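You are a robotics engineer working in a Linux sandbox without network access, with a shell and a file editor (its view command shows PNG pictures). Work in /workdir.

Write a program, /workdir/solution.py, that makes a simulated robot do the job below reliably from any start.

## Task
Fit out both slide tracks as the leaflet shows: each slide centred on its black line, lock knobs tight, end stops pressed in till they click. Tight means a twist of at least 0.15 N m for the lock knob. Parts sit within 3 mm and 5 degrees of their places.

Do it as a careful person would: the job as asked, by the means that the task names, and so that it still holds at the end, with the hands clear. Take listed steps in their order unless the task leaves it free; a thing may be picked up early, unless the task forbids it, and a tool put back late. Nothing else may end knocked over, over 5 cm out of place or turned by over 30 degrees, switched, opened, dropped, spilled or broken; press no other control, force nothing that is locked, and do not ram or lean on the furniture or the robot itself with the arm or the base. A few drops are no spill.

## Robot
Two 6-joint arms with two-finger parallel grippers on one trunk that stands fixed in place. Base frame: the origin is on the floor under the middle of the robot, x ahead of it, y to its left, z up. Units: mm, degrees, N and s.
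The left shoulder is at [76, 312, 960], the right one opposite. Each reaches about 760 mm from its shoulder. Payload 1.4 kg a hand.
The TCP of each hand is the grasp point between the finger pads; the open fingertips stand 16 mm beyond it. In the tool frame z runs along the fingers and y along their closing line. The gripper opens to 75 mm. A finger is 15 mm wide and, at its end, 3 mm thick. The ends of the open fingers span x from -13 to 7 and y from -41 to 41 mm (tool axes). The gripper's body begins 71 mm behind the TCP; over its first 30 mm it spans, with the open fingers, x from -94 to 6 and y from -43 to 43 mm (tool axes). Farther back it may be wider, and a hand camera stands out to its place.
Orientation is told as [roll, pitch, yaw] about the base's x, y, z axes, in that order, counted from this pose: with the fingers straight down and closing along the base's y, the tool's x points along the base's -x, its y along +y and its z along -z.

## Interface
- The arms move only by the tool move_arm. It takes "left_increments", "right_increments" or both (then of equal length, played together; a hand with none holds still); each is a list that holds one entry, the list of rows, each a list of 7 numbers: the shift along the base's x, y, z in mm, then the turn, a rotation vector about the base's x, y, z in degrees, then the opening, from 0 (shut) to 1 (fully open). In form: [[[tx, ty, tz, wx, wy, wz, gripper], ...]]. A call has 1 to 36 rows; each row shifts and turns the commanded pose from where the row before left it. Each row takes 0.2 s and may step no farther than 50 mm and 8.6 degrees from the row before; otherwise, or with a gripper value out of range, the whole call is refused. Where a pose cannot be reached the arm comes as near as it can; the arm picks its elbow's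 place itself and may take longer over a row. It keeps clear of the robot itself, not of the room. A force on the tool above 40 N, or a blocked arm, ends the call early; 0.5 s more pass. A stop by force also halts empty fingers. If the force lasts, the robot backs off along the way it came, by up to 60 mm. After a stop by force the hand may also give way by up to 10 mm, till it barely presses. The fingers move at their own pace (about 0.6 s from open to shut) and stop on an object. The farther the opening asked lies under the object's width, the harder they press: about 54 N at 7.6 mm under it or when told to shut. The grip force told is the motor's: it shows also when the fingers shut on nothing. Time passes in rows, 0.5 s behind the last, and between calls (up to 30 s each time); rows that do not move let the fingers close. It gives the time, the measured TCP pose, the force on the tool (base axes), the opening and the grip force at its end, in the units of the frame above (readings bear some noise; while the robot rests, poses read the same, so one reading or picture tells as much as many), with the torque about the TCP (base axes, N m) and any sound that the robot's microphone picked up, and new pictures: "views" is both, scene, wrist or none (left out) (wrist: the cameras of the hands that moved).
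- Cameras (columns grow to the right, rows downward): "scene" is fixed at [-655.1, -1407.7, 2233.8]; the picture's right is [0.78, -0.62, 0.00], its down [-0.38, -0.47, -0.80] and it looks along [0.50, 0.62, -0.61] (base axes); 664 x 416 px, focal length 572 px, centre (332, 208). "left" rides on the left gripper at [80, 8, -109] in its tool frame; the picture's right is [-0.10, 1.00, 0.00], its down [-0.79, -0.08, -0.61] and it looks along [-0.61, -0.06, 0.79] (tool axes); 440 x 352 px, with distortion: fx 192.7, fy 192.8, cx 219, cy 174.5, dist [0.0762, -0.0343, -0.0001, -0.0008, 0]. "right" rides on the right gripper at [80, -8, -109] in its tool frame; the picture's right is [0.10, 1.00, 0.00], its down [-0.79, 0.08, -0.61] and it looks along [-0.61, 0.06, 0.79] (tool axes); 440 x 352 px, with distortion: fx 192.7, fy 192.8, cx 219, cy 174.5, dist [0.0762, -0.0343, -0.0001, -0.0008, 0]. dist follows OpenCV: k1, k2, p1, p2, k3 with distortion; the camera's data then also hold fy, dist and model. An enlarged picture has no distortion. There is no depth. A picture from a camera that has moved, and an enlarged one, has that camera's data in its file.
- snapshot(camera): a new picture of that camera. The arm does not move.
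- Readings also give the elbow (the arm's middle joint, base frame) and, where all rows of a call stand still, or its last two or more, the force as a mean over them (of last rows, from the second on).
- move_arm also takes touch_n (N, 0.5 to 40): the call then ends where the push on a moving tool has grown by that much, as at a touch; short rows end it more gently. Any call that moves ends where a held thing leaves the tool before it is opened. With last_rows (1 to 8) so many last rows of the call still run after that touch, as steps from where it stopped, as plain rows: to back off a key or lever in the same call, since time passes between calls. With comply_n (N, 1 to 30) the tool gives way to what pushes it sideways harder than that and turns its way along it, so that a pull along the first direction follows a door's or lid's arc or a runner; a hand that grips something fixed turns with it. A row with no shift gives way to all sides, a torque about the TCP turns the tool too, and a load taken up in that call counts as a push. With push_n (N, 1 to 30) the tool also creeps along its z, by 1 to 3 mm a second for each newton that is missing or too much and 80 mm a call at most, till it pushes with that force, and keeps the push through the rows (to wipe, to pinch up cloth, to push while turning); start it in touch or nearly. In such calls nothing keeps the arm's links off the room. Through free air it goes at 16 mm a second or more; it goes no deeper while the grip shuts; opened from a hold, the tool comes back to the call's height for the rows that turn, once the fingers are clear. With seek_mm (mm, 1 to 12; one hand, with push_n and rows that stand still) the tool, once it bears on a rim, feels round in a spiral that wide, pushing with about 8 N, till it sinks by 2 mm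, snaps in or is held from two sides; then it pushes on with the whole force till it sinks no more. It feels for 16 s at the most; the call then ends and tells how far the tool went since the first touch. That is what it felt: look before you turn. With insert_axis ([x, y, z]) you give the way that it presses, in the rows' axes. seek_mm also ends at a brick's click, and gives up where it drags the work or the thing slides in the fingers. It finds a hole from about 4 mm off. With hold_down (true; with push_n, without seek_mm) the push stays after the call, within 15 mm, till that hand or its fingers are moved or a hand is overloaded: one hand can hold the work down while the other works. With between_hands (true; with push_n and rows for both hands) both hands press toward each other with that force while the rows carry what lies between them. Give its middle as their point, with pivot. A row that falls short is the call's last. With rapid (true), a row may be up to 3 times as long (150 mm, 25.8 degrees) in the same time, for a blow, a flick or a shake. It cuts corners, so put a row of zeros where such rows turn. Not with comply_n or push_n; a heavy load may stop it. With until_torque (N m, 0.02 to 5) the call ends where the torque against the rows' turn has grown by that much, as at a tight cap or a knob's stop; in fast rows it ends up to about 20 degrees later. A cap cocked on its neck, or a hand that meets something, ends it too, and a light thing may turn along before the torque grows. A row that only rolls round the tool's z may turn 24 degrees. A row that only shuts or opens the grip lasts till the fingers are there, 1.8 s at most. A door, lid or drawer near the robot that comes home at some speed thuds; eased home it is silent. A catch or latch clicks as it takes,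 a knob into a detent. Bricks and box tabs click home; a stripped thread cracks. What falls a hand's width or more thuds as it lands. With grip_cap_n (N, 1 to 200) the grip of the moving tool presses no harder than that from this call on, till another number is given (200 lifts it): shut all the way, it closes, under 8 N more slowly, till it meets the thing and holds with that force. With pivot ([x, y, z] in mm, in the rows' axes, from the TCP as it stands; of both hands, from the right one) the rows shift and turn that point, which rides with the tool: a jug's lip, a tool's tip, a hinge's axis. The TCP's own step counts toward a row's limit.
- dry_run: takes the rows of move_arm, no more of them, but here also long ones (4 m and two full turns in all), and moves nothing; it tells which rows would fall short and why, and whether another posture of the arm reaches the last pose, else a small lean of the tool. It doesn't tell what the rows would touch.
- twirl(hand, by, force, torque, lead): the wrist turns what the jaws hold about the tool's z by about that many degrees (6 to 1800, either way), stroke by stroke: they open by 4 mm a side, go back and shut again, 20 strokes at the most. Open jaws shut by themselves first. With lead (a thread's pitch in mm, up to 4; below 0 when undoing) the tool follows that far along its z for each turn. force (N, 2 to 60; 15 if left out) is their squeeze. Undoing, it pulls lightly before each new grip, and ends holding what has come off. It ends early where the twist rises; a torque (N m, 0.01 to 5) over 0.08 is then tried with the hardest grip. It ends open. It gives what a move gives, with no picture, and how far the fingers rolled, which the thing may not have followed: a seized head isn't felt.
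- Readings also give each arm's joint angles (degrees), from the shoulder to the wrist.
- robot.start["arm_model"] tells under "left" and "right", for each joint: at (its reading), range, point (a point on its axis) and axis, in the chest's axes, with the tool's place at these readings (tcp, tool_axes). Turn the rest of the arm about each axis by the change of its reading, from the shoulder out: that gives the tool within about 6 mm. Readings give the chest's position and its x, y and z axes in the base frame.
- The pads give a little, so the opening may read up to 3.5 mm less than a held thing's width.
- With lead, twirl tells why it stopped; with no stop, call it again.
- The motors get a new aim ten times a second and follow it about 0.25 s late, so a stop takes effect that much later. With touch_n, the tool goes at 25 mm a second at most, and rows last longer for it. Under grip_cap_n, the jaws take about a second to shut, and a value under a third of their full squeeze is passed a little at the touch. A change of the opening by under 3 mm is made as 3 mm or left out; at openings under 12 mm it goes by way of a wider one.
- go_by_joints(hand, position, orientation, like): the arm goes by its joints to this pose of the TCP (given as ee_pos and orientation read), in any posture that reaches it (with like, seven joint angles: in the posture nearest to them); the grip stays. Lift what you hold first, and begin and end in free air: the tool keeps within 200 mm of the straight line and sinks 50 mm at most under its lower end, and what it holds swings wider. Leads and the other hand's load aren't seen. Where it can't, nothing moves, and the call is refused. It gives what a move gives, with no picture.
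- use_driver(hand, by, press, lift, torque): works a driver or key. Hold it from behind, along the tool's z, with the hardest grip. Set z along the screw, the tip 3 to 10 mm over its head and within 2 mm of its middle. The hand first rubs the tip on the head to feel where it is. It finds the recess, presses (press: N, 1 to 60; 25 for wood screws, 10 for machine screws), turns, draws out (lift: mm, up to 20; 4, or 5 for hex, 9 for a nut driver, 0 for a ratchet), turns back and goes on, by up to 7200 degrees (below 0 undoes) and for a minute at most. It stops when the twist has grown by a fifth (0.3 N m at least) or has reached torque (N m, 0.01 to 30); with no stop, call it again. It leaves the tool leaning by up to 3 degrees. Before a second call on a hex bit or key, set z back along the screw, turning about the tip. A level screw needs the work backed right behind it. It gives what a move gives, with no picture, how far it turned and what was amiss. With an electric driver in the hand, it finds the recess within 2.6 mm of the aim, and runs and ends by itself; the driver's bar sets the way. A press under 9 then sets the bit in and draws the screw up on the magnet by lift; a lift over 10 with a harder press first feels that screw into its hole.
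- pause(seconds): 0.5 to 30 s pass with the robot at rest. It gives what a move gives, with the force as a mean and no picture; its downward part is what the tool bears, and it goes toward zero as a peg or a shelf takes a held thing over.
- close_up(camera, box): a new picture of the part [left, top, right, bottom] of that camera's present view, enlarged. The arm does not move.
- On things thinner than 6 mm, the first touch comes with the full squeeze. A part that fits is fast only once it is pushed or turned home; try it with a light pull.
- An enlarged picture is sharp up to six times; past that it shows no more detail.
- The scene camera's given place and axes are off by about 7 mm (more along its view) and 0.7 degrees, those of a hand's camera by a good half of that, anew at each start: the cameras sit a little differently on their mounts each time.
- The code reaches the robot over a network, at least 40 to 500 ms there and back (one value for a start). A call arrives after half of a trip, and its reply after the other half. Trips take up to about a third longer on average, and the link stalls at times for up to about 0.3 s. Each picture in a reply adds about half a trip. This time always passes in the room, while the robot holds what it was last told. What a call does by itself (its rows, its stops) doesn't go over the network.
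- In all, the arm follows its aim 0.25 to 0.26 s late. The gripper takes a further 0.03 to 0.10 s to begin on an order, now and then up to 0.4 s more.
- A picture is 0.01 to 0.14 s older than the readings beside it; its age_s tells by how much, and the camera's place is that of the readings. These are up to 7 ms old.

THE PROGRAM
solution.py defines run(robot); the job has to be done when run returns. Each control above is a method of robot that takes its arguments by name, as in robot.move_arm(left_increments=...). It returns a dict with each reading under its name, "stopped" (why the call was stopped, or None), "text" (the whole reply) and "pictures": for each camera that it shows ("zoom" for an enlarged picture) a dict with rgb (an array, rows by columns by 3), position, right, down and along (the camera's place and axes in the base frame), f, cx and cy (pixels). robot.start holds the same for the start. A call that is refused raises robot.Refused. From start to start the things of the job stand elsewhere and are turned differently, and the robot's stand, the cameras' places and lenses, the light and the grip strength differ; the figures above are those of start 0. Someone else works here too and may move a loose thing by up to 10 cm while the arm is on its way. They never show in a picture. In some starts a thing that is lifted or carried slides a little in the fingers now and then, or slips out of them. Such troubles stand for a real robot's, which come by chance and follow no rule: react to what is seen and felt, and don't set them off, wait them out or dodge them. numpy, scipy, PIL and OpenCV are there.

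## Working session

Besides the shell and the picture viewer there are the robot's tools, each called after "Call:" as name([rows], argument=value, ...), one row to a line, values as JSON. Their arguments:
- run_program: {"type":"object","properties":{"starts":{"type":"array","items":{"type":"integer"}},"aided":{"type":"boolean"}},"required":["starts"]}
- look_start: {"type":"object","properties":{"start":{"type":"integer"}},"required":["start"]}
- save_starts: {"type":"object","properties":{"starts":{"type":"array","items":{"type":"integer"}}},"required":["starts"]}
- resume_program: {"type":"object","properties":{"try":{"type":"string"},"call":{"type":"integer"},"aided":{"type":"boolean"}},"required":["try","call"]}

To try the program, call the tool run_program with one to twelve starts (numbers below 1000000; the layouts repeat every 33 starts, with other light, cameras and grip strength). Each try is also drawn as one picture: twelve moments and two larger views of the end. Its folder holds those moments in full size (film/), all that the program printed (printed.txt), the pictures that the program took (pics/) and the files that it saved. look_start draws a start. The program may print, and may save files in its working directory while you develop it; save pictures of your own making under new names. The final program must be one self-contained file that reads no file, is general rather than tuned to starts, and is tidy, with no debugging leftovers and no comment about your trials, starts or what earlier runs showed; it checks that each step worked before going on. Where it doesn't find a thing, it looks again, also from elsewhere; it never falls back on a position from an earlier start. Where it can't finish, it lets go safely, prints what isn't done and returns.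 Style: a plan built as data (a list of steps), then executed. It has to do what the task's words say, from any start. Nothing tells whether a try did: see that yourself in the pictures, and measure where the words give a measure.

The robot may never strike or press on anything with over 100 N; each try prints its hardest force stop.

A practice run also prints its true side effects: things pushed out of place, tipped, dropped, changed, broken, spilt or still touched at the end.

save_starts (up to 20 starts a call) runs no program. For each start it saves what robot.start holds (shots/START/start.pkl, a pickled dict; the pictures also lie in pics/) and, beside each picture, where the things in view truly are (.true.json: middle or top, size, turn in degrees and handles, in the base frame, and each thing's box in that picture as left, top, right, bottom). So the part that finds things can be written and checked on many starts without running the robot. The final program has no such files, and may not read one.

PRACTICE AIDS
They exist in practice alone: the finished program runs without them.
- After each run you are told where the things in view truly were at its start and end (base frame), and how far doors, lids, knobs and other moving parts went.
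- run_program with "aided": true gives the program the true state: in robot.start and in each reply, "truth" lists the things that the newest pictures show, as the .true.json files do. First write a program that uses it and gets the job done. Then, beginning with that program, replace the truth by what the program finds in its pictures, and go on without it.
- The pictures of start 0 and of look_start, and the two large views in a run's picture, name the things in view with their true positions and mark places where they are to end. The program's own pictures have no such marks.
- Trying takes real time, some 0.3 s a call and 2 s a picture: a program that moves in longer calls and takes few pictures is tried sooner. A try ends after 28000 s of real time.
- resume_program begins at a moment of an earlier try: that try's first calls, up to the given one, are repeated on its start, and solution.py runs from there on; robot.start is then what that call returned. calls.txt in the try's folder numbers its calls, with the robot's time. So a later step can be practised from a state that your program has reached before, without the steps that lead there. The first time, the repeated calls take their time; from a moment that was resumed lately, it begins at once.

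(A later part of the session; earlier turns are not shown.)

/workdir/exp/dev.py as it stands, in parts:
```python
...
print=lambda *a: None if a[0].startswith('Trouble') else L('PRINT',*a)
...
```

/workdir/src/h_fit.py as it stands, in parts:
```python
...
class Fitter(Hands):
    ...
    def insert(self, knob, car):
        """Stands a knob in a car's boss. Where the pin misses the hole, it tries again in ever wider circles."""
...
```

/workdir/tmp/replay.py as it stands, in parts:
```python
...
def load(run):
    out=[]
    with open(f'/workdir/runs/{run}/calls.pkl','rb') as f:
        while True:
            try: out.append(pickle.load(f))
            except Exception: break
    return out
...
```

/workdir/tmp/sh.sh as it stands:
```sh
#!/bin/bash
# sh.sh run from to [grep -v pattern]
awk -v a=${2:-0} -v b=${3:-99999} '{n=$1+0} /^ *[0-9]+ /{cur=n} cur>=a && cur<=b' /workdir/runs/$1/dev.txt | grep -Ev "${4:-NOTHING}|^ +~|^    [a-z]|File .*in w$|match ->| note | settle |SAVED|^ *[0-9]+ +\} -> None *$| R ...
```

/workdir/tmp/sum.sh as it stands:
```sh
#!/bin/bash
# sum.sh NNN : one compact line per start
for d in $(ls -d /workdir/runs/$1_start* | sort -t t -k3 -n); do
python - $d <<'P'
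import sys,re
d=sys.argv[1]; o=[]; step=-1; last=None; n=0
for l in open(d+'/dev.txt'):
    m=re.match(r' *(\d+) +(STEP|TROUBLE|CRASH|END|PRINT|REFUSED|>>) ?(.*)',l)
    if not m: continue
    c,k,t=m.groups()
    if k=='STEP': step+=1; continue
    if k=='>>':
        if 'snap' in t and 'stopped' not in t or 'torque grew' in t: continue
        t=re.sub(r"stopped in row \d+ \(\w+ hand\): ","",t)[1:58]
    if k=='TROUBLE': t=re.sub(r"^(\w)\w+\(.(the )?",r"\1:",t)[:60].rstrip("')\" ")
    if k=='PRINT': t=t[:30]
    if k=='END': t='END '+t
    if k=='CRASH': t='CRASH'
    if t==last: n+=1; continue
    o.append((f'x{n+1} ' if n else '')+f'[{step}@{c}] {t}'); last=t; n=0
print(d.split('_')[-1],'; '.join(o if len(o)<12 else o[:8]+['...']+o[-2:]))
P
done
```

Call:
run_program(starts=[52,66,67,68,69,70,71,76,78,79,80,81], aided=true)

```text
start 52: the program ran to its end; ended at 1921 s after 1091 calls; force stops 0; side effects: none; picture: runs/038_start52/film.png
truly, at the start (base frame, mm): snap slide middle [212.0, -576.0, 752.0], turned -127.0 degrees; hinge car middle [213.0, -335.0, 762.0], turned -80.0 degrees; eye slide middle [407.0, -501.0, 760.0], turned 159.0 degrees; snap slide middle [375.0, -660.0, 752.0], turned -33.0 degrees; hinge car middle [478.0, -612.0, 762.0], turned 77.0 degrees; eye slide middle [284.0, -502.0, 760.0], turned -137.0 degrees; lock knob middle [515.0, 202.0, 752.0], turned 42.0 degrees; lock knob middle [663.0, 29.0, 752.0], turned 65.0 degrees; end stop middle [272.0, 160.0, 751.0], turned -173.0 degrees; end stop middle [324.0, 146.0, 751.0], turned 164.0 degrees; end stop middle [382.0, 113.0, 751.0], turned -120.0 degrees; end stop middle [266.0, 99.0, 751.0], turned -62.0 degrees; slide track leaflet middle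 [631.0, -243.0, 873.0], turned -95.0 degrees; hood bow middle [390.0, -729.0, 836.0], turned 0.0 degrees
truly, at the end (base frame, mm): snap slide middle [362.0, -124.0, 764.0], turned 90.0 degrees; hinge car middle [362.0, -201.0, 774.0], turned -91.0 degrees; eye slide middle [361.0, -275.0, 772.0], turned -90.0 degrees; hinge car middle [458.0, -200.0, 774.0], turned -91.0 degrees; eye slide middle [458.0, -275.0, 772.0], turned 90.0 degrees; lock knob middle [362.0, -220.0, 792.0], turned 70.0 degrees; lock knob middle [458.0, -219.0, 792.0], turned -86.0 degrees; end stop middle [362.0, -328.0, 764.0], turned 89.0 degrees; end stop middle [458.0, -328.0, 764.0], turned 89.0 degrees; end stop middle [458.0, -72.0, 764.0], turned -91.0 degrees; end stop middle [362.0, -72.0, 764.0], turned -90.0 degrees; hood bow middle [390.0, -729.0, 836.0], turned 0.0 degrees; hood bow middle [390.0, -801.0, 836.0], turned 0.0 degrees

start 66: the program ran to its end; ended at 2289 s after 1224 calls; force stops 0; side effects: none; picture: runs/038_start66/film.png
truly, at the start (base frame, mm): snap slide middle [427.0, -296.0, 752.0], turned 169.0 degrees; hinge car middle [418.0, -440.0, 762.0], turned -78.0 degrees; eye slide middle [617.0, -337.0, 760.0], turned 50.0 degrees; snap slide middle [369.0, -209.0, 752.0], turned -52.0 degrees; hinge car middle [564.0, -432.0, 762.0], turned -169.0 degrees; eye slide middle [738.0, -353.0, 760.0], turned -36.0 degrees; lock knob middle [695.0, 384.0, 752.0], turned 18.0 degrees; lock knob middle [672.0, 268.0, 752.0], turned 6.0 degrees; end stop middle [414.0, 244.0, 751.0], turned -54.0 degrees; end stop middle [421.0, 311.0, 751.0], turned 43.0 degrees; end stop middle [516.0, 280.0, 751.0], turned 160.0 degrees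; end stop middle [460.0, 400.0, 751.0], turned -109.0 degrees; hood bow middle [540.0, -529.0, 836.0], turned 0.0 degrees; hood bow middle [540.0, -601.0, 836.0], turned 0.0 degrees; thumb nut middle [378.0, -750.0, 750.0], turned -90.0 degrees; teak pad middle [540.0, -670.0, 750.0], turned -90.0 degrees
truly, at the end (base frame, mm): snap slide middle [608.0, 75.0, 764.0], turned 90.0 degrees; hinge car middle [512.0, 0.0, 774.0], turned -91.0 degrees; eye slide middle [512.0, -75.0, 772.0], turned 90.0 degrees; snap slide middle [512.0, 75.0, 764.0], turned 91.0 degrees; hinge car middle [608.0, 0.0, 774.0], turned -91.0 degrees; eye slide middle [608.0, -75.0, 772.0], turned -89.0 degrees; lock knob middle [512.0, -19.0, 792.0], turned 66.0 degrees; lock knob middle [608.0, -19.0, 792.0], turned -170.0 degrees; end stop middle [512.0, 128.0, 764.0], turned -90.0 degrees; end stop middle [608.0, -128.0, 764.0], turned -90.0 degrees; end stop middle [608.0, 128.0, 764.0], turned 90.0 degrees; end stop middle [512.0, -128.0, 764.0], turned -90.0 degrees; hood bow middle [540.0, -529.0, 836.0], turned 0.0 degrees; hood bow middle [540.0, -601.0, 836.0], turned 0.0 degrees; thumb nut middle [378.0, -750.0, 750.0], turned -90.0 degrees

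start 67: the program ran to its end; ended at 2772 s after 1408 calls; force stops 0; side effects: none; picture: runs/038_start67/film.png
truly, at the start (base frame, mm): snap slide middle [353.0, -298.0, 752.0], turned -95.0 degrees; hinge car middle [391.0, -221.0, 762.0], turned 42.0 degrees; eye slide middle [528.0, -456.0, 760.0], turned -33.0 degrees; snap slide middle [414.0, -460.0, 752.0], turned -140.0 degrees; hinge car middle [405.0, -379.0, 762.0], turned 22.0 degrees; eye slide middle [636.0, -348.0, 760.0], turned -76.0 degrees; lock knob middle [637.0, 364.0, 752.0], turned 74.0 degrees; lock knob middle [693.0, 260.0, 752.0], turned 75.0 degrees; end stop middle [422.0, 96.0, 751.0], turned 139.0 degrees; end stop middle [490.0, 256.0, 751.0], turned -148.0 degrees; end stop middle [548.0, 230.0, 751.0], turned 146.0 degrees; end stop middle [558.0, 335.0, 751.0], turned -123.0 degrees
truly, at the end (base frame, mm): snap slide middle [608.0, 25.0, 764.0], turned -88.0 degrees; hinge car middle [608.0, -52.0, 774.0], turned -91.0 degrees; eye slide middle [512.0, -125.0, 772.0], turned 90.0 degrees; snap slide middle [512.0, 25.0, 764.0], turned 92.0 degrees; hinge car middle [512.0, -52.0, 774.0], turned -91.0 degrees; eye slide middle [608.0, -126.0, 772.0], turned -89.0 degrees; lock knob middle [512.0, -71.0, 792.0], turned 68.0 degrees; lock knob middle [608.0, -71.0, 792.0], turned 142.0 degrees; end stop middle [512.0, 78.0, 764.0], turned -90.0 degrees; end stop middle [608.0, -178.0, 764.0], turned -91.0 degrees; end stop middle [608.0, 78.0, 764.0], turned 90.0 degrees; end stop middle [512.0, -178.0, 764.0], turned -91.0 degrees; hood bow middle [540.0, -579.0, 836.0], turned 0.0 degrees; hood bow middle [540.0, -651.0, 836.0], turned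 0.0 degrees

start 68: the program ran to its end; ended at 1871 s after 1077 calls; force stops 0; side effects: none; picture: runs/038_start68/film.png
truly, at the start (base frame, mm): snap slide middle [295.0, -349.0, 752.0], turned -1.0 degrees; hinge car middle [500.0, -208.0, 762.0], turned 19.0 degrees; eye slide middle [604.0, -188.0, 760.0], turned 155.0 degrees; snap slide middle [331.0, -90.0, 752.0], turned 22.0 degrees; hinge car middle [388.0, -203.0, 762.0], turned -4.0 degrees; eye slide middle [592.0, -305.0, 760.0], turned 133.0 degrees; lock knob middle [522.0, 537.0, 752.0], turned 65.0 degrees; lock knob middle [647.0, 374.0, 753.0], turned -172.0 degrees; end stop middle [378.0, 417.0, 751.0], turned 49.0 degrees; end stop middle [324.0, 488.0, 751.0], turned 128.0 degrees; end stop middle [437.0, 416.0, 751.0], turned 166.0 degrees; end stop middle [398.0, 485.0, 751.0], turned -101.0 degrees; hood bow middle [490.0, -429.0, 836.0], turned 0.0 degrees; hood bow middle [490.0, -501.0, 836.0], turned 0.0 degrees; thumb nut middle [328.0, -650.0, 750.0], turned -90.0 degrees; teak pad middle [490.0, -570.0, 750.0], turned -90.0 degrees
truly, at the end (base frame, mm): snap slide middle [462.0, 175.0, 764.0], turned 90.0 degrees; hinge car middle [558.0, 100.0, 774.0], turned -91.0 degrees; eye slide middle [463.0, 26.0, 772.0], turned -90.0 degrees; snap slide middle [559.0, 176.0, 764.0], turned -90.0 degrees; hinge car middle [462.0, 100.0, 774.0], turned -91.0 degrees; eye slide middle [558.0, 25.0, 772.0], turned -90.0 degrees; lock knob middle [462.0, 81.0, 792.0], turned 50.0 degrees; lock knob middle [558.0, 81.0, 792.0], turned 157.0 degrees; end stop middle [462.0, 228.0, 764.0], turned 90.0 degrees; end stop middle [462.0, -28.0, 764.0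], turned 90.0 degrees; end stop middle [558.0, 228.0, 764.0], turned 90.0 degrees; end stop middle [558.0, -28.0, 764.0], turned -91.0 degrees; hood bow middle [490.0, -429.0, 836.0], turned 0.0 degrees; hood bow middle [490.0, -501.0, 836.0], turned 0.0 degrees; thumb nut middle [328.0, -650.0, 750.0], turned -90.0 degrees; teak pad middle [490.0, -570.0, 750.0], turned -90.0 degrees

start 69: the program ran to its end; ended at 1753 s after 966 calls; force stops 0; side effects: none; picture: runs/038_start69/film.png
truly, at the start (base frame, mm): snap slide middle [379.0, -406.0, 752.0], turned 75.0 degrees; hinge car middle [345.0, -252.0, 762.0], turned 153.0 degrees; eye slide middle [473.0, -395.0, 760.0], turned -71.0 degrees; snap slide middle [465.0, -515.0, 752.0], turned -83.0 degrees; hinge car middle [573.0, -366.0, 762.0], turned 33.0 degrees; eye slide middle [570.0, -463.0, 760.0], turned -6.0 degrees; lock knob middle [658.0, 296.0, 752.0], turned -10.0 degrees; lock knob middle [519.0, 142.0, 752.0], turned 117.0 degrees; end stop middle [370.0, 99.0, 751.0], turned -113.0 degrees; end stop middle [325.0, 255.0, 751.0], turned -124.0 degrees; end stop middle [340.0, 152.0, 751.0], turned -18.0 degrees; end stop middle [414.0, 201.0, 751.0], turned -90.0 degrees; slide track leaflet middle [724.0, -85.0, 873.0], turned -89.0 degrees
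truly, at the end (base frame, mm): snap slide middle [559.0, -27.0, 764.0], turned -90.0 degrees; hinge car middle [462.0, -101.0, 774.0], turned -91.0 degrees; eye slide middle [462.0, -175.0, 772.0], turned 90.0 degrees; snap slide middle [462.0, -24.0, 764.0], turned 90.0 degrees; hinge car middle [558.0, -102.0, 774.0], turned -91.0 degrees; eye slide middle [558.0, -175.0, 772.0], turned 91.0 degrees; lock knob middle [462.0, -120.0, 792.0], turned 52.0 degrees; lock knob middle [558.0, -121.0, 792.0], turned 141.0 degrees; end stop middle [558.0, 28.0, 764.0], turned -90.0 degrees; end stop middle [462.0, -228.0, 764.0], turned 89.0 degrees; end stop middle [462.0, 28.0, 764.0], turned 90.0 degrees; end stop middle [558.0, -228.0, 764.0], turned -89.0 degrees; hood bow middle [490.0, -629.0, 836.0], turned 0.0 degrees; hood bow middle [490.0, -701.0, 836.0], turned 0.0 degrees

start 70: the program ran to its end; ended at 1849 s after 1068 calls; force stops 0; side effects: none; picture: runs/038_start70/film.png
truly, at the start (base frame, mm): snap slide middle [323.0, -35.0, 752.0], turned -44.0 degrees; hinge car middle [339.0, -272.0, 762.0], turned -174.0 degrees; eye slide middle [606.0, -450.0, 760.0], turned 168.0 degrees; snap slide middle [348.0, -336.0, 752.0], turned 28.0 degrees; hinge car middle [618.0, -546.0, 762.0], turned -138.0 degrees; eye slide middle [723.0, -411.0, 760.0], turned 26.0 degrees; lock knob middle [466.0, 205.0, 752.0], turned -147.0 degrees; lock knob middle [619.0, 100.0, 750.0], turned -101.0 degrees; end stop middle [353.0, 142.0, 751.0], turned -90.0 degrees; end stop middle [368.0, 326.0, 751.0], turned -170.0 degrees; end stop middle [525.0, 225.0, 751.0], turned -111.0 degrees; end stop middle [500.0, 321.0, 751.0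], turned -123.0 degrees; slide track leaflet middle [747.0, -100.0, 873.0], turned -90.0 degrees
truly, at the end (base frame, mm): snap slide middle [462.0, -25.0, 764.0], turned 90.0 degrees; hinge car middle [558.0, -100.0, 774.0], turned -91.0 degrees; eye slide middle [462.0, -175.0, 772.0], turned -90.0 degrees; snap slide middle [558.0, -26.0, 764.0], turned 91.0 degrees; hinge car middle [462.0, -102.0, 774.0], turned -91.0 degrees; eye slide middle [558.0, -175.0, 772.0], turned 89.0 degrees; lock knob middle [462.0, -121.0, 792.0], turned 140.0 degrees; lock knob middle [558.0, -119.0, 792.0], turned 96.0 degrees; end stop middle [462.0, 28.0, 764.0], turned -90.0 degrees; end stop middle [462.0, -228.0, 764.0], turned -91.0 degrees; end stop middle [558.0, 28.0, 764.0], turned -89.0 degrees; end stop middle [558.0, -228.0, 764.0], turned 91.0 degrees; hood bow middle [490.0, -629.0, 836.0], turned 0.0 degrees; hood bow middle [490.0, -701.0, 836.0], turned 0.0 degrees

start 71: the program ran to its end; ended at 2680 s after 1181 calls; force stops 0; side effects: none; picture: runs/038_start71/film.png
truly, at the start (base frame, mm): snap slide middle [274.0, -419.0, 752.0], turned 10.0 degrees; hinge car middle [288.0, -253.0, 762.0], turned 15.0 degrees; eye slide middle [366.0, -555.0, 760.0], turned 136.0 degrees; snap slide middle [549.0, -429.0, 752.0], turned -42.0 degrees; hinge car middle [318.0, -496.0, 762.0], turned 175.0 degrees; eye slide middle [615.0, -459.0, 760.0], turned -112.0 degrees; lock knob middle [567.0, 198.0, 752.0], turned -43.0 degrees; lock knob middle [490.0, 131.0, 752.0], turned 55.0 degrees; end stop middle [300.0, 137.0, 751.0], turned -62.0 degrees; end stop middle [286.0, 215.0, 751.0], turned -33.0 degrees;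 end stop middle [400.0, 120.0, 751.0], turned 145.0 degrees; end stop middle [394.0, 209.0, 751.0], turned 141.0 degrees; slide track leaflet middle [672.0, -147.0, 873.0], turned -92.0 degrees
truly, at the end (base frame, mm): snap slide middle [412.0, -75.0, 764.0], turned -90.0 degrees; hinge car middle [508.0, -151.0, 774.0], turned -91.0 degrees; eye slide middle [412.0, -226.0, 772.0], turned -90.0 degrees; snap slide middle [508.0, -75.0, 764.0], turned 90.0 degrees; hinge car middle [412.0, -149.0, 774.0], turned -91.0 degrees; eye slide middle [508.0, -226.0, 772.0], turned -90.0 degrees; lock knob middle [412.0, -168.0, 792.0], turned 112.0 degrees; lock knob middle [508.0, -170.0, 792.0], turned 142.0 degrees; end stop middle [412.0, -22.0, 764.0], turned -90.0 degrees; end stop middle [412.0, -278.0, 764.0], turned -89.0 degrees; end stop middle [508.0, -22.0, 764.0], turned 91.0 degrees; end stop middle [508.0, -278.0, 764.0], turned 91.0 degrees; hood bow middle [440.0, -679.0, 836.0], turned 0.0 degrees; hood bow middle [440.0, -751.0, 836.0], turned 0.0 degrees

start 76: the program ran to its end; ended at 2839 s after 1527 calls; force stops 0; side effects: none; picture: runs/038_start76/film.png
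truly, at the start (base frame, mm): snap slide middle [665.0, -144.0, 752.0], turned 137.0 degrees; hinge car middle [357.0, 120.0, 762.0], turned -85.0 degrees; eye slide middle [536.0, -351.0, 760.0], turned 147.0 degrees; snap slide middle [486.0, -203.0, 752.0], turned -141.0 degrees; hinge car middle [414.0, -223.0, 762.0], turned 47.0 degrees; eye slide middle [642.0, -288.0, 760.0], turned 87.0 degrees; lock knob middle [463.0, 514.0, 752.0], turned -146.0 degrees; lock knob middle [545.0, 409.0, 752.0], turned -174.0 degrees; end stop middle [376.0, 335.0, 751.0], turned 89.0 degrees; end stop middle [411.0, 438.0, 751.0], turned -118.0 degrees; end stop middle [635.0, 377.0, 751.0], turned 66.0 degrees; end stop middle [535.0, 528.0, 751.0], turned 65.0 degrees; slide track leaflet middle [741.0, 114.0, 873.0], turned -90.0 degrees
truly, at the end (base frame, mm): snap slide middle [558.0, 176.0, 764.0], turned 90.0 degrees; hinge car middle [462.0, 99.0, 774.0], turned -91.0 degrees; eye slide middle [462.0, 26.0, 772.0], turned -90.0 degrees; snap slide middle [462.0, 175.0, 764.0], turned -90.0 degrees; hinge car middle [558.0, 102.0, 774.0], turned -91.0 degrees; eye slide middle [558.0, 26.0, 772.0], turned 90.0 degrees; lock knob middle [462.0, 80.0, 792.0], turned 53.0 degrees; lock knob middle [558.0, 83.0, 792.0], turned 128.0 degrees; end stop middle [462.0, 228.0, 764.0], turned 90.0 degrees; end stop middle [558.0, -28.0, 764.0], turned -89.0 degrees; end stop middle [558.0, 228.0, 764.0], turned 89.0 degrees; end stop middle [462.0, -28.0, 764.0], turned 92.0 degrees; hood bow middle [490.0, -429.0, 836.0], turned 0.0 degrees; hood bow middle [490.0, -501.0, 836.0], turned 0.0 degrees; thumb nut middle [328.0, -650.0, 750.0], turned -90.0 degrees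; teak pad middle [490.0, -570.0, 750.0], turned -90.0 degrees

start 78: the program ran to its end; ended at 2410 s after 1454 calls; force stops 0; side effects: none; picture: runs/038_start78/film.png
truly, at the start (base frame, mm): snap slide middle [462.0, -490.0, 752.0], turned -88.0 degrees; hinge car middle [573.0, -433.0, 762.0], turned 137.0 degrees; eye slide middle [285.0, -465.0, 760.0], turned 62.0 degrees; snap slide middle [301.0, -269.0, 752.0], turned -101.0 degrees; hinge car middle [370.0, -474.0, 762.0], turned 126.0 degrees; eye slide middle [370.0, -348.0, 760.0], turned 7.0 degrees; lock knob middle [607.0, 370.0, 752.0], turned 13.0 degrees; lock knob middle [500.0, 242.0, 753.0], turned -4.0 degrees; end stop middle [262.0, 299.0, 751.0], turned -10.0 degrees; end stop middle [359.0, 274.0, 751.0], turned 138.0 degrees; end stop middle [435.0, 243.0, 751.0], turned -124.0 degrees; end stop middle [479.0, 331.0, 751.0], turned -108.0 degrees; slide track leaflet middle [684.0, -11.0, 873.0], turned -94.0 degrees
truly, at the end (base frame, mm): snap slide middle [412.0, 25.0, 764.0], turned -90.0 degrees; hinge car middle [508.0, -51.0, 774.0], turned -91.0 degrees; eye slide middle [412.0, -124.0, 772.0], turned -90.0 degrees; snap slide middle [507.0, 26.0, 764.0], turned 90.0 degrees; hinge car middle [412.0, -50.0, 774.0], turned -91.0 degrees; eye slide middle [508.0, -125.0, 772.0], turned -90.0 degrees; lock knob middle [412.0, -69.0, 792.0], turned -174.0 degrees; lock knob middle [508.0, -70.0, 792.0], turned -172.0 degrees; end stop middle [412.0, -178.0, 764.0], turned -91.0 degrees; end stop middle [412.0, 78.0, 764.0], turned 90.0 degrees; end stop middle [508.0, 78.0, 764.0], turned -91.0 degrees; end stop middle [508.0,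 -178.0, 764.0], turned 90.0 degrees; hood bow middle [440.0, -579.0, 836.0], turned 0.0 degrees; hood bow middle [440.0, -651.0, 836.0], turned 0.0 degrees; thumb nut middle [278.0, -800.0, 750.0], turned -90.0 degrees; teak pad middle [440.0, -720.0, 750.0], turned -90.0 degrees

start 79: the program ran to its end; ended at 2589 s after 1296 calls; force stops 0; side effects: none; picture: runs/038_start79/film.png
truly, at the start (base frame, mm): snap slide middle [291.0, -5.0, 752.0], turned 14.0 degrees; hinge car middle [332.0, -221.0, 762.0], turned -123.0 degrees; eye slide middle [471.0, -340.0, 760.0], turned -123.0 degrees; snap slide middle [665.0, -312.0, 752.0], turned 87.0 degrees; hinge car middle [386.0, -349.0, 762.0], turned 165.0 degrees; eye slide middle [545.0, -225.0, 760.0], turned -113.0 degrees; lock knob middle [466.0, 367.0, 752.0], turned -152.0 degrees; lock knob middle [566.0, 309.0, 752.0], turned 84.0 degrees; end stop middle [276.0, 246.0, 751.0], turned 129.0 degrees; end stop middle [292.0, 378.0, 751.0], turned -108.0 degrees; end stop middle [369.0, 310.0, 751.0], turned 106.0 degrees; end stop middle [380.0, 365.0, 751.0], turned -94.0 degrees; hood bow middle [440.0, -479.0, 836.0], turned 0.0 degrees; hood bow middle [440.0, -551.0, 836.0], turned 0.0 degrees; teak pad middle [440.0, -620.0, 750.0], turned -90.0 degrees; thumb nut middle [278.0, -700.0, 750.0], turned -90.0 degrees
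truly, at the end (base frame, mm): snap slide middle [412.0, 125.0, 764.0], turned 90.0 degrees; hinge car middle [508.0, 49.0, 774.0], turned -91.0 degrees; eye slide middle [411.0, -25.0, 772.0], turned -90.0 degrees; snap slide middle [508.0, 124.0, 764.0], turned 90.0 degrees; hinge car middle [412.0, 51.0, 774.0], turned -91.0 degrees; eye slide middle [509.0, -25.0, 772.0], turned -90.0 degrees; lock knob middle [412.0, 32.0, 792.0], turned 111.0 degrees; lock knob middle [508.0, 30.0, 792.0], turned 66.0 degrees; end stop middle [412.0, 178.0, 764.0], turned 90.0 degrees; end stop middle [412.0, -78.0, 764.0], turned -90.0 degrees; end stop middle [508.0, 178.0, 764.0], turned 92.0 degrees; end stop middle [508.0, -78.0, 764.0], turned -91.0 degrees; hood bow middle [440.0, -479.0, 836.0], turned 0.0 degrees; hood bow middle [440.0, -551.0, 836.0], turned 0.0 degrees; thumb nut middle [278.0, -700.0, 750.0], turned -90.0 degrees; teak pad middle [440.0, -620.0, 750.0], turned -90.0 degrees

start 80: the program ran to its end; ended at 2221 s after 973 calls; force stops 0; side effects: none; picture: runs/038_start80/film.png
truly, at the start (base frame, mm): snap slide middle [427.0, -195.0, 752.0], turned 40.0 degrees; hinge car middle [604.0, -240.0, 762.0], turned -172.0 degrees; eye slide middle [410.0, -281.0, 760.0], turned 133.0 degrees; snap slide middle [296.0, -259.0, 752.0], turned 29.0 degrees; hinge car middle [633.0, -325.0, 762.0], turned -48.0 degrees; eye slide middle [505.0, -193.0, 760.0], turned 163.0 degrees; lock knob middle [578.0, 466.0, 752.0], turned -49.0 degrees; lock knob middle [599.0, 391.0, 752.0], turned 132.0 degrees; end stop middle [321.0, 318.0, 751.0], turned 95.0 degrees; end stop middle [353.0, 488.0, 751.0], turned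 33.0 degrees; end stop middle [472.0, 361.0, 751.0], turned -90.0 degrees; end stop middle [496.0, 522.0, 751.0], turned -141.0 degrees; hood bow middle [440.0, -429.0, 836.0], turned 0.0 degrees; hood bow middle [440.0, -501.0, 836.0], turned 0.0 degrees; teak pad middle [440.0, -570.0, 750.0], turned -90.0 degrees; thumb nut middle [278.0, -650.0, 750.0], turned -90.0 degrees
truly, at the end (base frame, mm): snap slide middle [508.0, 175.0, 764.0], turned 90.0 degrees; hinge car middle [508.0, 101.0, 774.0], turned -91.0 degrees; eye slide middle [412.0, 26.0, 772.0], turned -90.0 degrees; hinge car middle [412.0, 100.0, 774.0], turned -91.0 degrees; eye slide middle [509.0, 26.0, 772.0], turned -90.0 degrees; lock knob middle [412.0, 81.0, 792.0], turned -52.0 degrees; lock knob middle [508.0, 82.0, 792.0], turned 98.0 degrees; end stop middle [412.0, 228.0, 764.0], turned 90.0 degrees; end stop middle [508.0, -28.0, 764.0], turned 90.0 degrees; end stop middle [508.0, 228.0, 764.0], turned -89.0 degrees; end stop middle [412.0, -28.0, 764.0], turned -89.0 degrees; hood bow middle [440.0, -429.0, 836.0], turned 0.0 degrees; hood bow middle [440.0, -501.0, 836.0], turned 0.0 degrees; thumb nut middle [278.0, -650.0, 750.0], turned -90.0 degrees; teak pad middle [440.0, -570.0, 750.0], turned -90.0 degrees; teak pad middle [440.0, -638.0, 750.0], turned -90.0 degrees

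start 81: the program ran to its end; ended at 1901 s after 1043 calls; force stops 0; side effects: none; picture: runs/038_start81/film.png
truly, at the start (base frame, mm): snap slide middle [431.0, -279.0, 752.0], turned -62.0 degrees; hinge car middle [478.0, -401.0, 762.0], turned -67.0 degrees; eye slide middle [517.0, -271.0, 760.0], turned 171.0 degrees; snap slide middle [598.0, -369.0, 752.0], turned 105.0 degrees; hinge car middle [268.0, -365.0, 762.0], turned -179.0 degrees; eye slide middle [645.0, -235.0, 760.0], turned -160.0 degrees; lock knob middle [591.0, 399.0, 752.0], turned 101.0 degrees; lock knob middle [523.0, 254.0, 752.0], turned 165.0 degrees; end stop middle [307.0, 187.0, 751.0], turned -50.0 degrees; end stop middle [356.0, 310.0, 751.0], turned -67.0 degrees; end stop middle [467.0, 314.0, 751.0], turned 112.0 degrees; end stop middle [444.0, 385.0, 751.0], turned -117.0 degrees; slide track leaflet middle [699.0, 22.0, 873.0], turned -90.0 degrees; hood bow middle [440.0, -529.0, 836.0], turned 0.0 degrees
truly, at the end (base frame, mm): snap slide middle [507.0, 75.0, 764.0], turned 90.0 degrees; hinge car middle [508.0, 0.0, 774.0], turned -91.0 degrees; eye slide middle [412.0, -75.0, 772.0], turned -90.0 degrees; snap slide middle [412.0, 75.0, 764.0], turned -90.0 degrees; hinge car middle [412.0, 0.0, 774.0], turned -91.0 degrees; eye slide middle [507.0, -76.0, 772.0], turned -90.0 degrees; lock knob middle [412.0, -19.0, 792.0], turned 67.0 degrees; lock knob middle [508.0, -19.0, 792.0], turned 66.0 degrees; end stop middle [412.0, 128.0, 764.0], turned -90.0 degrees; end stop middle [508.0, -128.0, 764.0], turned 90.0 degrees; end stop middle [508.0, 128.0, 764.0], turned 90.0 degrees; end stop middle [412.0, -128.0, 764.0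], turned -90.0 degrees; hood bow middle [440.0, -529.0, 836.0], turned 0.0 degrees; hood bow middle [440.0, -601.0, 836.0], turned 0.0 degrees; thumb nut middle [278.0, -750.0, 750.0], turned -90.0 degrees; teak pad middle [440.0, -670.0, 750.0], turned -90.0 degrees
```

```bash
cd /workdir; bash tmp/sum.sh 038; ls runs/038_start52; cat runs/038_start52/printed.txt | tail -5; cat > tmp/errs.py <<'EOF'
# final position errors from the last truth in the recordings
import sys,glob,re,pickle
sys.path.insert(0,'/workdir/tmp')
from replay import load
import numpy as np
BC={0:(560,0),1:(560,-50),2:(510,100),3:(510,-100),4:(510,-100),8:(510,-100),16:(510,-100),5:(460,-150),6:(510,0),11:(510,0),7:(510,100),9:(510,100),10:(510,100),12:(460,-50),14:(460,100),15:(460,0),17:(460,0),19:(410,-200),13:(460,50),18:(510,-100)}
for d in sorted(glob.glob(f'/workdir/runs/{sys.argv[1]}_start*')):
    s=int(d.split('start')[-1]); c=BC[s%33]; last={}
    for n,name,kw,r in load(d.split('/')[-1]):
        for t in r.get('truth') or []:
            x,y,z=np.array(t['centre'])-[*c,752]
            if abs(abs(x)-48)<4 and abs(y)<150 and t['name'] in('snap slide','hinge car','eye slide'):
                last[t['name'][:4],int(np.sign(x))]=y-{'snap slide':75,'hinge car':0,'eye slide':-75}[t['name']]
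    print(s,{k[0]+('P' if k[1]>0 else 'S'):round(float(v),1) for k,v in sorted(last.items())})
EOF
python tmp/errs.py 038
```

```text
start52 [1@145] 'stopped': 'the arm was blocked (hand on something outsid; [3@210] R:snap slide does not stand in line with its track; [14@1091] Both slide tracks are fitted o; [14@1091] END [real 2308]
start66 [1@106] R:end stop was not where it had been; [1@146] 'stopped': 'the arm was blocked (hand on something outsid; [9@763] R:hinge car was not where it had been; [14@1224] Both slide tracks are fitted o; [14@1224] END [real 2639]
start67 [1@134] 'stopped': 'the arm was blocked (hand on something outsid; [3@236] R:snap slide was not where it had been; [6@450] R:hinge car was not where it had been; [8@620] T:green eye slide is caught on its way; [10@1219] 'right hand out of reach, approached as far as the arm ca; [11@1335] 'stopped': 'the arm was blocked (hand on something outsid; [14@1408] Both slide tracks are fitted o; [14@1408] END [real 3240]
start68 [14@1077] Both slide tracks are fitted o; [14@1077] END [real 2278]
start69 [8@448] R:green eye slide was not where it had been; [14@966] Both slide tracks are fitted o; [14@966] END [real 2083]
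start70 [4@253] R:snap slide does not stand in line with its track; [14@1068] Both slide tracks are fitted o; [14@1068] END [real 2288]
start71 [9@710] 'stopped': 'the held thing left the tool; the commanded p; x3 [9@727] T:fingers did not shut on the lock knob; [9@824] 'stopped': 'the held thing left the tool; the commanded p; x3 [14@1181] Both slide tracks are fitted o; [14@1181] END [real 3130]
start76 [10@1299] 'stopped': 'the held thing left the tool; the commanded p; [11@1435] T:end stop has slid in the fingers; [14@1527] Both slide tracks are fitted o; [14@1527] END [real 3308]
start78 [6@409] 'stopped': 'the held thing left the tool; the commanded p; [6@410] T:right arm was stopped on its way: stopped in row 5 (right; [6@412] R:hinge car was not where it had been; [8@540] R:green eye slide was not where it had been; [9@660] R:lock knob was not where it had been; x7 [10@1039] T:lock knob's pin does not find the boss; [14@1454] Both slide tracks are fitted o; [14@1454] END [real 2929]
start79 [10@1034] 'stopped': 'the held thing left the tool; the commanded p; x2 [14@1296] Both slide tracks are fitted o; [14@1296] END [real 3096]
start80 [14@973] Both slide tracks are fitted o; [14@973] END [real 2637]
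start81 [14@1043] Both slide tracks are fitted o; [14@1043] END [real 2307]
calls.pkl
calls.txt
dev.txt
film
film.png
pics
printed.txt
solution.py
state_0.pkl
state_1005.pkl
state_104.pkl
state_1042.pkl
state_1077.pkl
state_1090.pkl
state_147.pkl
state_187.pkl
state_280.pkl
state_332.pkl
state_386.pkl
state_443.pkl
state_527.pkl
state_582.pkl
state_798.pkl
52 {'eye S': 0.0, 'eye P': 0.0, 'hingS': -1.0, 'hingP': 0.0, 'snapS': 1.0, 'snapP': 1.0}
66 {'eye S': 0.0, 'eye P': 0.0, 'hingS': 0.0, 'hingP': 0.0, 'snapS': 0.0, 'snapP': 0.0}
67 {'eye S': 0.0, 'eye P': -1.0, 'hingS': -2.0, 'hingP': -2.0, 'snapS': 0.0, 'snapP': 0.0}
68 {'eye S': 1.0, 'eye P': 0.0, 'hingS': 0.0, 'hingP': 0.0, 'snapS': 0.0, 'snapP': 1.0}
69 {'eye S': 0.0, 'eye P': 0.0, 'hingS': -1.0, 'hingP': -2.0, 'snapS': 1.0, 'snapP': -2.0}
70 {'eye S': 0.0, 'eye P': 0.0, 'hingS': -2.0, 'hingP': 0.0, 'snapS': 0.0, 'snapP': -1.0}
71 {'eye S': -1.0, 'eye P': -1.0, 'hingS': 1.0, 'hingP': -1.0, 'snapS': 0.0, 'snapP': 0.0}
76 {'eye S': 1.0, 'eye P': 1.0, 'hingS': -1.0, 'hingP': 2.0, 'snapS': 0.0, 'snapP': 1.0}
78 {'eye S': 1.0, 'eye P': 0.0, 'hingS': 0.0, 'hingP': -1.0, 'snapS': 0.0, 'snapP': 1.0}
79 {'eye S': 0.0, 'eye P': 0.0, 'hingS': 1.0, 'hingP': -1.0, 'snapS': 0.0, 'snapP': -1.0}
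80 {'eye S': 1.0, 'eye P': 1.0, 'hingS': 0.0, 'hingP': 1.0, 'snapS': 0.0, 'snapP': 0.0}
81 {'eye S': 0.0, 'eye P': -1.0, 'hingS': 0.0, 'hingP': 0.0, 'snapS': 0.0, 'snapP': 0.0}
```

```bash
cd /workdir; W=160 bash tmp/sh.sh 038_start78 640 760 "dr |identify.*-> *$|survey|grip" | grep -v "^[0-9]* identify" | head -60
```

```text
 641 loc left True <lock knob [48.7 -19.1 59.9][0 0 0]> last 0.79/102 TRUTH d[0.7 0.9 -0.1] yaw -171.0 tilt 0
 641 twist <lock knob [48.7 -19.1 59.9][0 0 0]> <hinge car [48.4 0.2 -0.2][0 0 -90.1]> 4 { 
 641 plan_twist <lock knob [48.7 -19.1 59.9][0 0 0]> -> (right,arr(11, 4, 4)) lean 15
 642 dr l dp[1.9 0.3 1.1] at[-240.1 506.2 241.9] F[1.8, 1.1, 0.4] gap37.2
 643 dr r dp[0.7 1.8 0.9] at[44 -20.3 100] F[-8.0, -4.0, -0.8] gap40.2
 645 loc right True <hinge car [47.9 -0.4 -0.4][0 0 -89.3]> last 0.75/454 TRUTH d[-0.1 0.6 -0.2] yaw -89.0 tilt 0
 645 loc right False <lock knob [48 -19 59.9][0 0 0]> last 0.67/39 TRUTH d[0 1 -0.1] yaw -171.0 tilt 0
 647 loc right False <lock knob [48 -19 59.9][0 0 0]> last 0.38/26 TRUTH d[0 1 -0.1] yaw -171.0 tilt 0
 648 dr r dp[1.8 -0.2 2.7] at[47.8 -22.6 148] F[-4.6, -1.9, -1.0] gap40.2
 650 loc right False <lock knob [48 -19 59.9][0 0 0]> last 0.74/34 TRUTH d[0 1 -0.1] yaw -171.0 tilt 0
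 652 identify right View [24 48 4] 1  
 653 identify right View [20 112 4] 1  
 654 identify right View [80 188 4] 1  
 655 identify right View [4 336 4] 1  
 656 identify right View [120 384 4] 1  
 658 dr r dp[1.3 0.5 0.5] at[-85.9 -63.9 220.8] F[3.3, 0.7, 1.0] gap0.0
 660 identify right View [16 -36 4] 1 -> <lock knob [47.8 -19.5 60.1][0 0 0]> last 0.46/119 TRUTH d[-0.2 0.5 0.1] yaw -171.0 tilt 0
 660 TROUBLE Replan('the lock knob was not where it had been') 
 660 twist <lock knob [47.8 -19.5 60.1][0 0 0]> <hinge car [47.9 -0.4 -0.4][0 0 -89.3]> 4 { 
 660 plan_twist <lock knob [47.8 -19.5 60.1][0 0 0]> -> (right,arr(10, 4, 4)) lean 30
 662 dr r dp[0.2 2.3 0.3] at[41.1 -21.2 97.7] F[0.0, 0.8, 1.2] gap40.0
 664 loc right True <hinge car [48.7 -0.1 -0.9][0 0 -88.7]> last 0.83/401 TRUTH d[0.7 0.9 -0.8] yaw -89.0 tilt 0
 664 loc right True <lock knob [47.8 -19.6 60.3][0 0 0]> last 0.83/98 TRUTH d[-0.2 0.4 0.2] yaw -171.0 tilt 0
 665 dr r dp[1.4 0.4 2.2] at[42.5 -22.3 69.5] F[0.1, -0.8, 1.5] gap40.0
 666 dr r dp[0 1.5 1.4] at[50 -24.9 68.7] F[-8.0, -1.8, -0.1] gap40.0
 668 dr r dp[2.9 -1.6 1] at[44 -16.3 68.3] F[-2.4, -2.4, 0.0] gap24.8
 670 dr r dp[1 0 0.8] at[51 -26.4 68.1] F[-5.3, -0.7, 0.1] gap39.8
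 672 dr r dp[1.3 -0.7 -0.1] at[42.4 -15.5 67.2] F[-2.7, -3.4, -0.5] gap24.8
 674 dr r dp[0.5 0.5 0.4] at[50.5 -25.9 67.7] F[-8.5, -1.9, -1.0] gap39.8
 676 dr r dp[1.9 -1.3 1.2] at[43 -16.1 68.5] F[-2.1, -3.0, -0.6] gap24.8
 678 dr r dp[1 -0.1 1.9] at[51.1 -26.5 69.2] F[-4.9, -1.3, 0.7] gap39.8
 680 dr r dp[1.9 -0.9 0.9] at[43 -15.7 68.2] F[-3.3, -3.5, 0.0] gap24.8
 682 dr r dp[0.4 -1.2 -1.1] at[43.3 -16.6 97.6] F[0.4, -1.0, -1.2] gap39.8
 684 loc right True <hinge car [48.7 -0.9 -1][0 0 -91.4]> last 0.88/403 TRUTH d[0.7 0.1 -0.8] yaw -91.0 tilt 0
 684 loc right True <lock knob [46.4 -19.1 59.6][0 0 0]> last 0.88/96 TRUTH d[-1.6 0.9 0.5] yaw 11.0 tilt 0
 684 twist <lock knob [48 -19.5 59.6][0 0 0]> <hinge car [48.7 -0.9 -1][0 0 -91.4]> 4 { 
 684 plan_twist <lock knob [48 -19.5 59.6][0 0 0]> -> (right,arr(11, 4, 4)) lean 15
 685 dr r dp[0.2 2.4 0.8] at[42.9 -20.3 99.5] F[1.7, 0.0, 1.1] gap39.8
 687 loc right True <hinge car [48.5 -0.4 -1][0 0 -90.5]> last 0.79/399 TRUTH d[0.5 0.6 -0.8] yaw -91.0 tilt 0
 687 loc right False <lock knob [48 -19 59.6][0 0 0]> last 0.39/33 TRUTH d[0 1 0.5] yaw 11.0 tilt 0
 689 loc right False <lock knob [48 -19 59.6][0 0 0]> last 0.47/79 TRUTH d[0 1 0.5] yaw 11.0 tilt 0
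 690 dr r dp[1.9 0.9 3.2] at[44.6 -18.5 148.7] F[-4.6, -2.3, -1.6] gap39.8
 692 loc right False <lock knob [48 -19 59.6][0 0 0]> last 0.49/72 TRUTH d[0 1 0.5] yaw 11.0 tilt 0
 694 identify right View [24 48 4] 1  
 695 identify right View [20 112 4] 1  
 696 identify right View [80 188 4] 1  
 697 identify right View [4 336 4] 1  
 698 identify right View [120 384 4] 1  
 700 dr r dp[1.3 -0.5 0.6] at[1.1 -112.8 175] F[3.5, 0.8, 1.1] gap0.0
 702 identify right View [16 -32 4] 1 -> <lock knob [46.2 -20.9 60.5][0 0 0]> last 0.36/100 TRUTH d[-1.8 -0.9 1.4] yaw 11.0 tilt 0
 702 TROUBLE Replan('the lock knob was not where it had been') 
 702 twist <lock knob [46.2 -20.9 60.5][0 0 0]> <hinge car [48.5 -0.4 -1][0 0 -90.5]> 4 { 
 702 plan_twist <lock knob [46.2 -20.9 60.5][0 0 0]> -> (right,arr(11, 4, 4)) lean 15
 704 dr r dp[0.8 0.9 2.1] at[41.7 -23.1 101.7] F[-5.7, -2.9, -1.1] gap40.0
 706 loc right True <hinge car [48.2 -0.4 -0.9][0 0 -90.8]> last 0.77/378 TRUTH d[0.2 0.6 -0.7] yaw -91.0 tilt 0
 706 loc right False <lock knob [48 -19 60.5][0 0 0]> last 0.27/69 TRUTH d[0 1 1.4] yaw 11.0 tilt 0
 708 loc right False <lock knob [48 -19 60.5][0 0 0]> last 0.38/63 TRUTH d[0 1 1.4] yaw 11.0 tilt 0
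 709 dr r dp[0.5 -1.2 0] at[44.6 -26.7 147.6] F[-2.2, -0.7, -1.4] gap40.0
 711 loc right False <lock knob [48 -19 60.5][0 0 0]> last 0.56/32 TRUTH d[0 1 1.4] yaw 11.0 tilt 0
 713 identify right View [20 -32 4] 1  
```

```bash
cd /workdir; python tmp/replay.py 038_start78 3 0.7 645 650 664 687 706 711; grep -n "TROUBLE\|STEP" runs/038_start78/dev.txt | sed -n '14,40p' | cut -c1-130
```

```text
1079: 660  TROUBLE Replan('the lock knob was not where it had been') 
1157: 702  TROUBLE Replan('the lock knob was not where it had been') 
1205: 722  TROUBLE Replan('the lock knob was not where it had been') 
1253: 742  TROUBLE Replan('the lock knob was not where it had been') 
1440: 861  TROUBLE Replan('the lock knob was not where it had been') 
1516: 900  TROUBLE Replan('the lock knob was not where it had been') 
1594: 941  TROUBLE Replan('the lock knob was not where it had been') 
1622: 956  STEP screw a lock knob tight in the starboard hinge car [real 1757]
1737:1039  TROUBLE Trouble("the lock knob's pin does not find the boss") 
2214:1353  STEP press an end stop into the open end of the port track [real 2740]
2296:1407  STEP press an end stop into the open end of the starboard track [real 2837]
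2349:1440  STEP check that the slides are still on their lines [real 2909]
2372:1453  STEP take the hands clear [real 2926]
```

View /workdir/tmp/p.png

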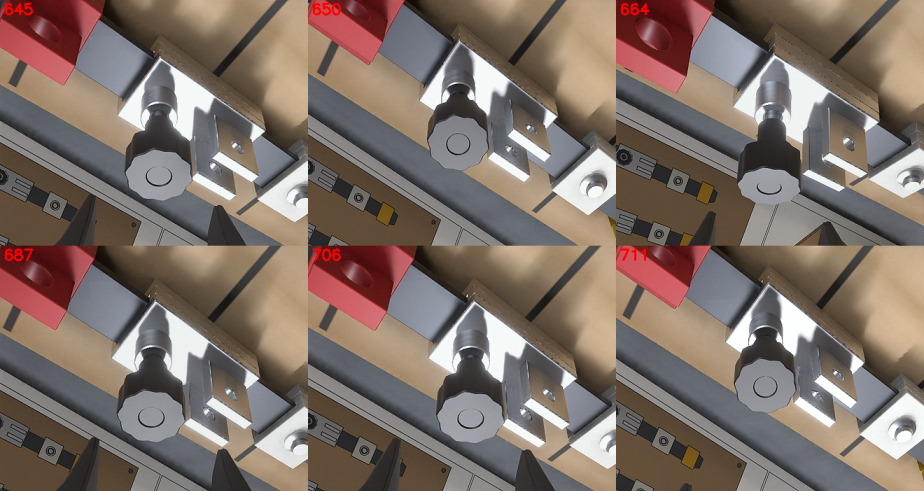

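```bash
cd /workdir; W=190 bash tmp/sh.sh 038_start78 956 1075 "dr |identify.*-> *$|survey|grip" | grep -v "^[0-9]* identify" | sed -E 's/see_load left (View|None|otherwise=..) -> //' | head -42; echo; W=160 bash tmp/sh.sh 038_start66 745 763 "identify.*-> *$|survey|grip" | grep -v "^ *[0-9]* identify" | head -20
```

```text
 956 loc right True <hinge car [47.6 -0.9 0.2][0 0 -91.1]> last 0.77/408 TRUTH d[-0.4 0.1 0.4] yaw -91.0 tilt 0
 956 loc right True <lock knob [47.1 -20 54.8][0 0 0]> last 0.50/52 TRUTH d[-0.9 0 0.8] yaw -172.0 tilt 0
 956 STEP screw a lock knob tight in the starboard hinge car 
 956 insert <lock knob [145.3 434.8 0.3][-77.1 62 79.1]> <hinge car [-47.7 0.4 -0.4][0 0 -90.2]> { 
 956 PLAN <lock knob [145.3 434.8 0.3][-77.1 62 79.1]> left w 25.6 o 49 lean 36 > 52 to [-47.8 -18.2 66.1][0 0 -15.2] True 1.5s
 956 pick <lock knob [145.3 434.8 0.3][-77.1 62 79.1]> Carry { 
 957 dr r dp[0.3 0.7 -0.3] at[-242.9 -406.5 240.6] F[1.9, -0.7, 0.5] gap39.8
 959 dr l dp[4.1 0.1 3.7] at[146.3 439.2 56.2] F[-3.8, -2.3, 0.9] gap48.2
 960 loc left True <lock knob [144.3 433 0.9][-78.4 61.6 79.8]> last 0.90/98 TRUTH d[0.6 -0.6 0.7] yaw 13.0 tilt 90
 961 dr l dp[4.4 3.4 2.5] at[145.5 440.7 32.7] F[0.1, -0.1, 1.2] gap48.2
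 962 dr l dp[4.9 0.5 3.9] at[146 437.8 12.1] F[-3.5, -0.3, 2.5] gap48.2
 963 dr l dp[6.5 3.8 6.3] at[147.5 441 14.4] F[1.0, -0.6, -0.2] gap48.2
 964 dr l dp[5.6 1.4 3.4] at[146.7 438.7 11.6] F[2.1, 2.1, 0.0] gap48.2
 965 dr l dp[5.2 2.9 4.5] at[146.2 440.1 12.7] F[1.9, 0.0, -0.3] gap48.2
 967 dr l dp[3.2 0.1 -2] at[149.3 439.9 55.8] F[0.7, 1.0, -1.4] gap27.0
 968 see_load left otherwise=([0 0 9][13.8 -125.3 26.3],[0 0 9][6.9 -126.9 13.2]) -> False [-3.7 0 12][0 -127.5 0] -> [152.4 436.1 44.2][-95.1 46.3 96.2] last 0.33/130 TRUTH d[8 2 0.9] yaw 9
 969 dr l dp[1.6 -0.4 0.1] at[-57.5 -15.6 100.6] F[0.9, 0.2, 1.0] gap27.0
 971 False [-3.7 0 12][0 -127.5 0] -> [-44.9 -18.2 96.8][-0.6 0 -14.9] last 0.41/91 TRUTH d[-0.9 -6.3 -3.3] yaw -174.0 tilt 28
 972 dr l dp[1.5 1.6 1.7] at[-57.5 -13.6 78.2] F[-0.1, -0.3, 1.5] gap27.0
 974 False [-3.7 0 12][0 -127.5 0] -> [-46.1 -16.6 72.9][-0.2 0 -15.3] last 0.36/96 TRUTH d[-1.1 -5.6 -3.1] yaw -174.0 tilt 28
 974 loc left True <hinge car [-47.2 0.6 -0.1][0 0 -90.1]> last 0.76/402 TRUTH d[-0.2 0.6 0] yaw -90.0 tilt 0
 975 dr l dp[3.1 -0.7 3.9] at[-55.4 -15.6 77.6] F[-0.8, 1.7, 0.1] gap26.8
 976 dr l dp[1.7 0.5 2.1] at[-56.8 -14.4 75.9] F[-1.4, 2.2, 1.0] gap26.8
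 977 dr l dp[2.1 0.7 2.1] at[-56.4 -14.2 75.9] F[0.6, 0.7, 1.0] gap26.8
 978 dr l dp[1.7 0.8 1.8] at[-56.8 -14.2 75.6] F[-0.4, -0.7, 1.2] gap26.8
 979 dr l dp[-1.6 5.6 -7.2] at[-60.1 -9.3 55.5] F[-0.6, 0.7, 0.4] gap26.8
 981 False [-3.7 0 12][0 -127.5 0] -> [-49.6 -13.1 50.2][0.9 1.1 -15.3] last 0.32/111 TRUTH d[-0.8 -5.9 -3.9] yaw -175.0 tilt 29
 982 dr l dp[0.6 2.6 -2] at[-59.8 -6.9 84.9] F[0.1, 0.4, -2.2] gap26.8
 983 dr l dp[2.4 1.2 1.6] at[-56.1 -13.7 78.4] F[0.6, -0.7, 1.3] gap26.8
 984 dr l dp[1.4 4.4 -0.8] at[-57.1 -10.5 76] F[-0.1, -0.3, -0.1] gap26.8
 986 False [-3.7 0 12][0 -127.5 0] -> [-47.6 -14.6 70.2][0.5 0.6 -15.1] last 0.30/99 TRUTH d[-1.7 -5.4 -3.8] yaw -175.0 tilt 29
 986 loc left True <hinge car [-47.2 0.8 -0.2][0 0 -90.5]> last 0.74/403 TRUTH d[0.8 0.8 0] yaw -90.0 tilt 0
 987 dr l dp[1.1 1.5 0.6] at[-57.6 -13.2 74.3] F[-1.1, 0.1, 1.6] gap26.8
 988 dr l dp[1.9 1.1 0.9] at[-56.9 -13.6 74.6] F[0.2, -0.6, 1.3] gap26.8
 989 dr l dp[1.9 1.1 0.9] at[-56.9 -13.6 74.6] F[-0.6, 0.2, 1.6] gap26.8
 990 dr l dp[1.8 1.2 0.8] at[-57 -13.5 74.5] F[0.7, -0.1, 1.4] gap26.8
 991 dr l dp[-2.7 5.3 -6.4] at[-61.5 -9.4 56.3] F[0.4, 0.6, 1.8] gap26.8
 993 False [-3.7 0 12][0 -127.5 0] -> [-49.3 -12 51.2][0.9 1.1 -15.3] last 0.40/106 TRUTH d[-1.6 -5.8 -3.8] yaw -175.0 tilt 29
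 994 dr l dp[1.5 1.9 -1.6] at[-59.9 -7.7 85.1] F[-1.4, 0.1, -2.9] gap26.8
 995 dr l dp[0.1 2.9 -0.4] at[-58.7 -11.7 76.2] F[-1.0, 0.9, 0.6] gap26.8
 996 dr l dp[2.3 0.1 1.1] at[-56.4 -14.6 77.8] F[-0.8, 2.1, 0.1] gap26.8
 998 False [-3.7 0 12][0 -127.5 0] -> [-44.6 -17.3 72.2][-0.4 -0.2 -15.1] last 0.32/105 TRUTH d[-1.6 -6.4 -3.8] yaw -175.0 tilt 28

 745 dr r dp[-0.5 0.1 -1.2] at[38.4 -15.2 59.6] F[-4.5, -4.4, 0.2] gap24.7
 747 dr r dp[0.4 -0.8 -1] at[45.9 -27.6 59.8] F[-6.2, -1.4, 0.5] gap39.8
 749 dr r dp[-0.8 0.5 -1.2] at[38.1 -14.8 59.6] F[0.0, -1.2, 0.0] gap24.7
 751 dr r dp[-1.7 -3.1 -11.9] at[36.1 -17.8 77.9] F[-0.5, -0.9, -1.8] gap39.8
 753 loc right False <hinge car [48 0.9 -0.5][0 0 -89]> last 0.29/274 TRUTH d[0 0.9 -0.3] yaw -91.0 tilt 0
 755 loc right False <hinge car [48 0.9 -0.5][0 0 -89]> last 0.28/357 TRUTH d[0 0.9 -0.3] yaw -91.0 tilt 0
 756 dr r dp[-1.6 -2.6 -11.1] at[36.1 -21.5 110.8] F[-0.4, -0.8, -1.0] gap39.8
 758 loc right False <hinge car [48 0.9 -0.5][0 0 -89]> last 0.37/282 TRUTH d[0 0.9 -0.3] yaw -91.0 tilt 0
 761 dr r dp[0.7 -1.6 -5.3] at[-81.5 -89.3 158.2] F[2.6, 2.0, -0.2] gap0.0
 763 TROUBLE Replan('the hinge car was not where it had been') 
 763 twist <lock knob [48 -17.7 56.6][0 0 0]> <hinge car [49.5 0.9 -1.1][0 0 -90.7]> 4 { 
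 763 plan_twist <lock knob [48 -17.7 56.6][0 0 0]> -> (right,arr(7, 4, 4)) lean 50
```

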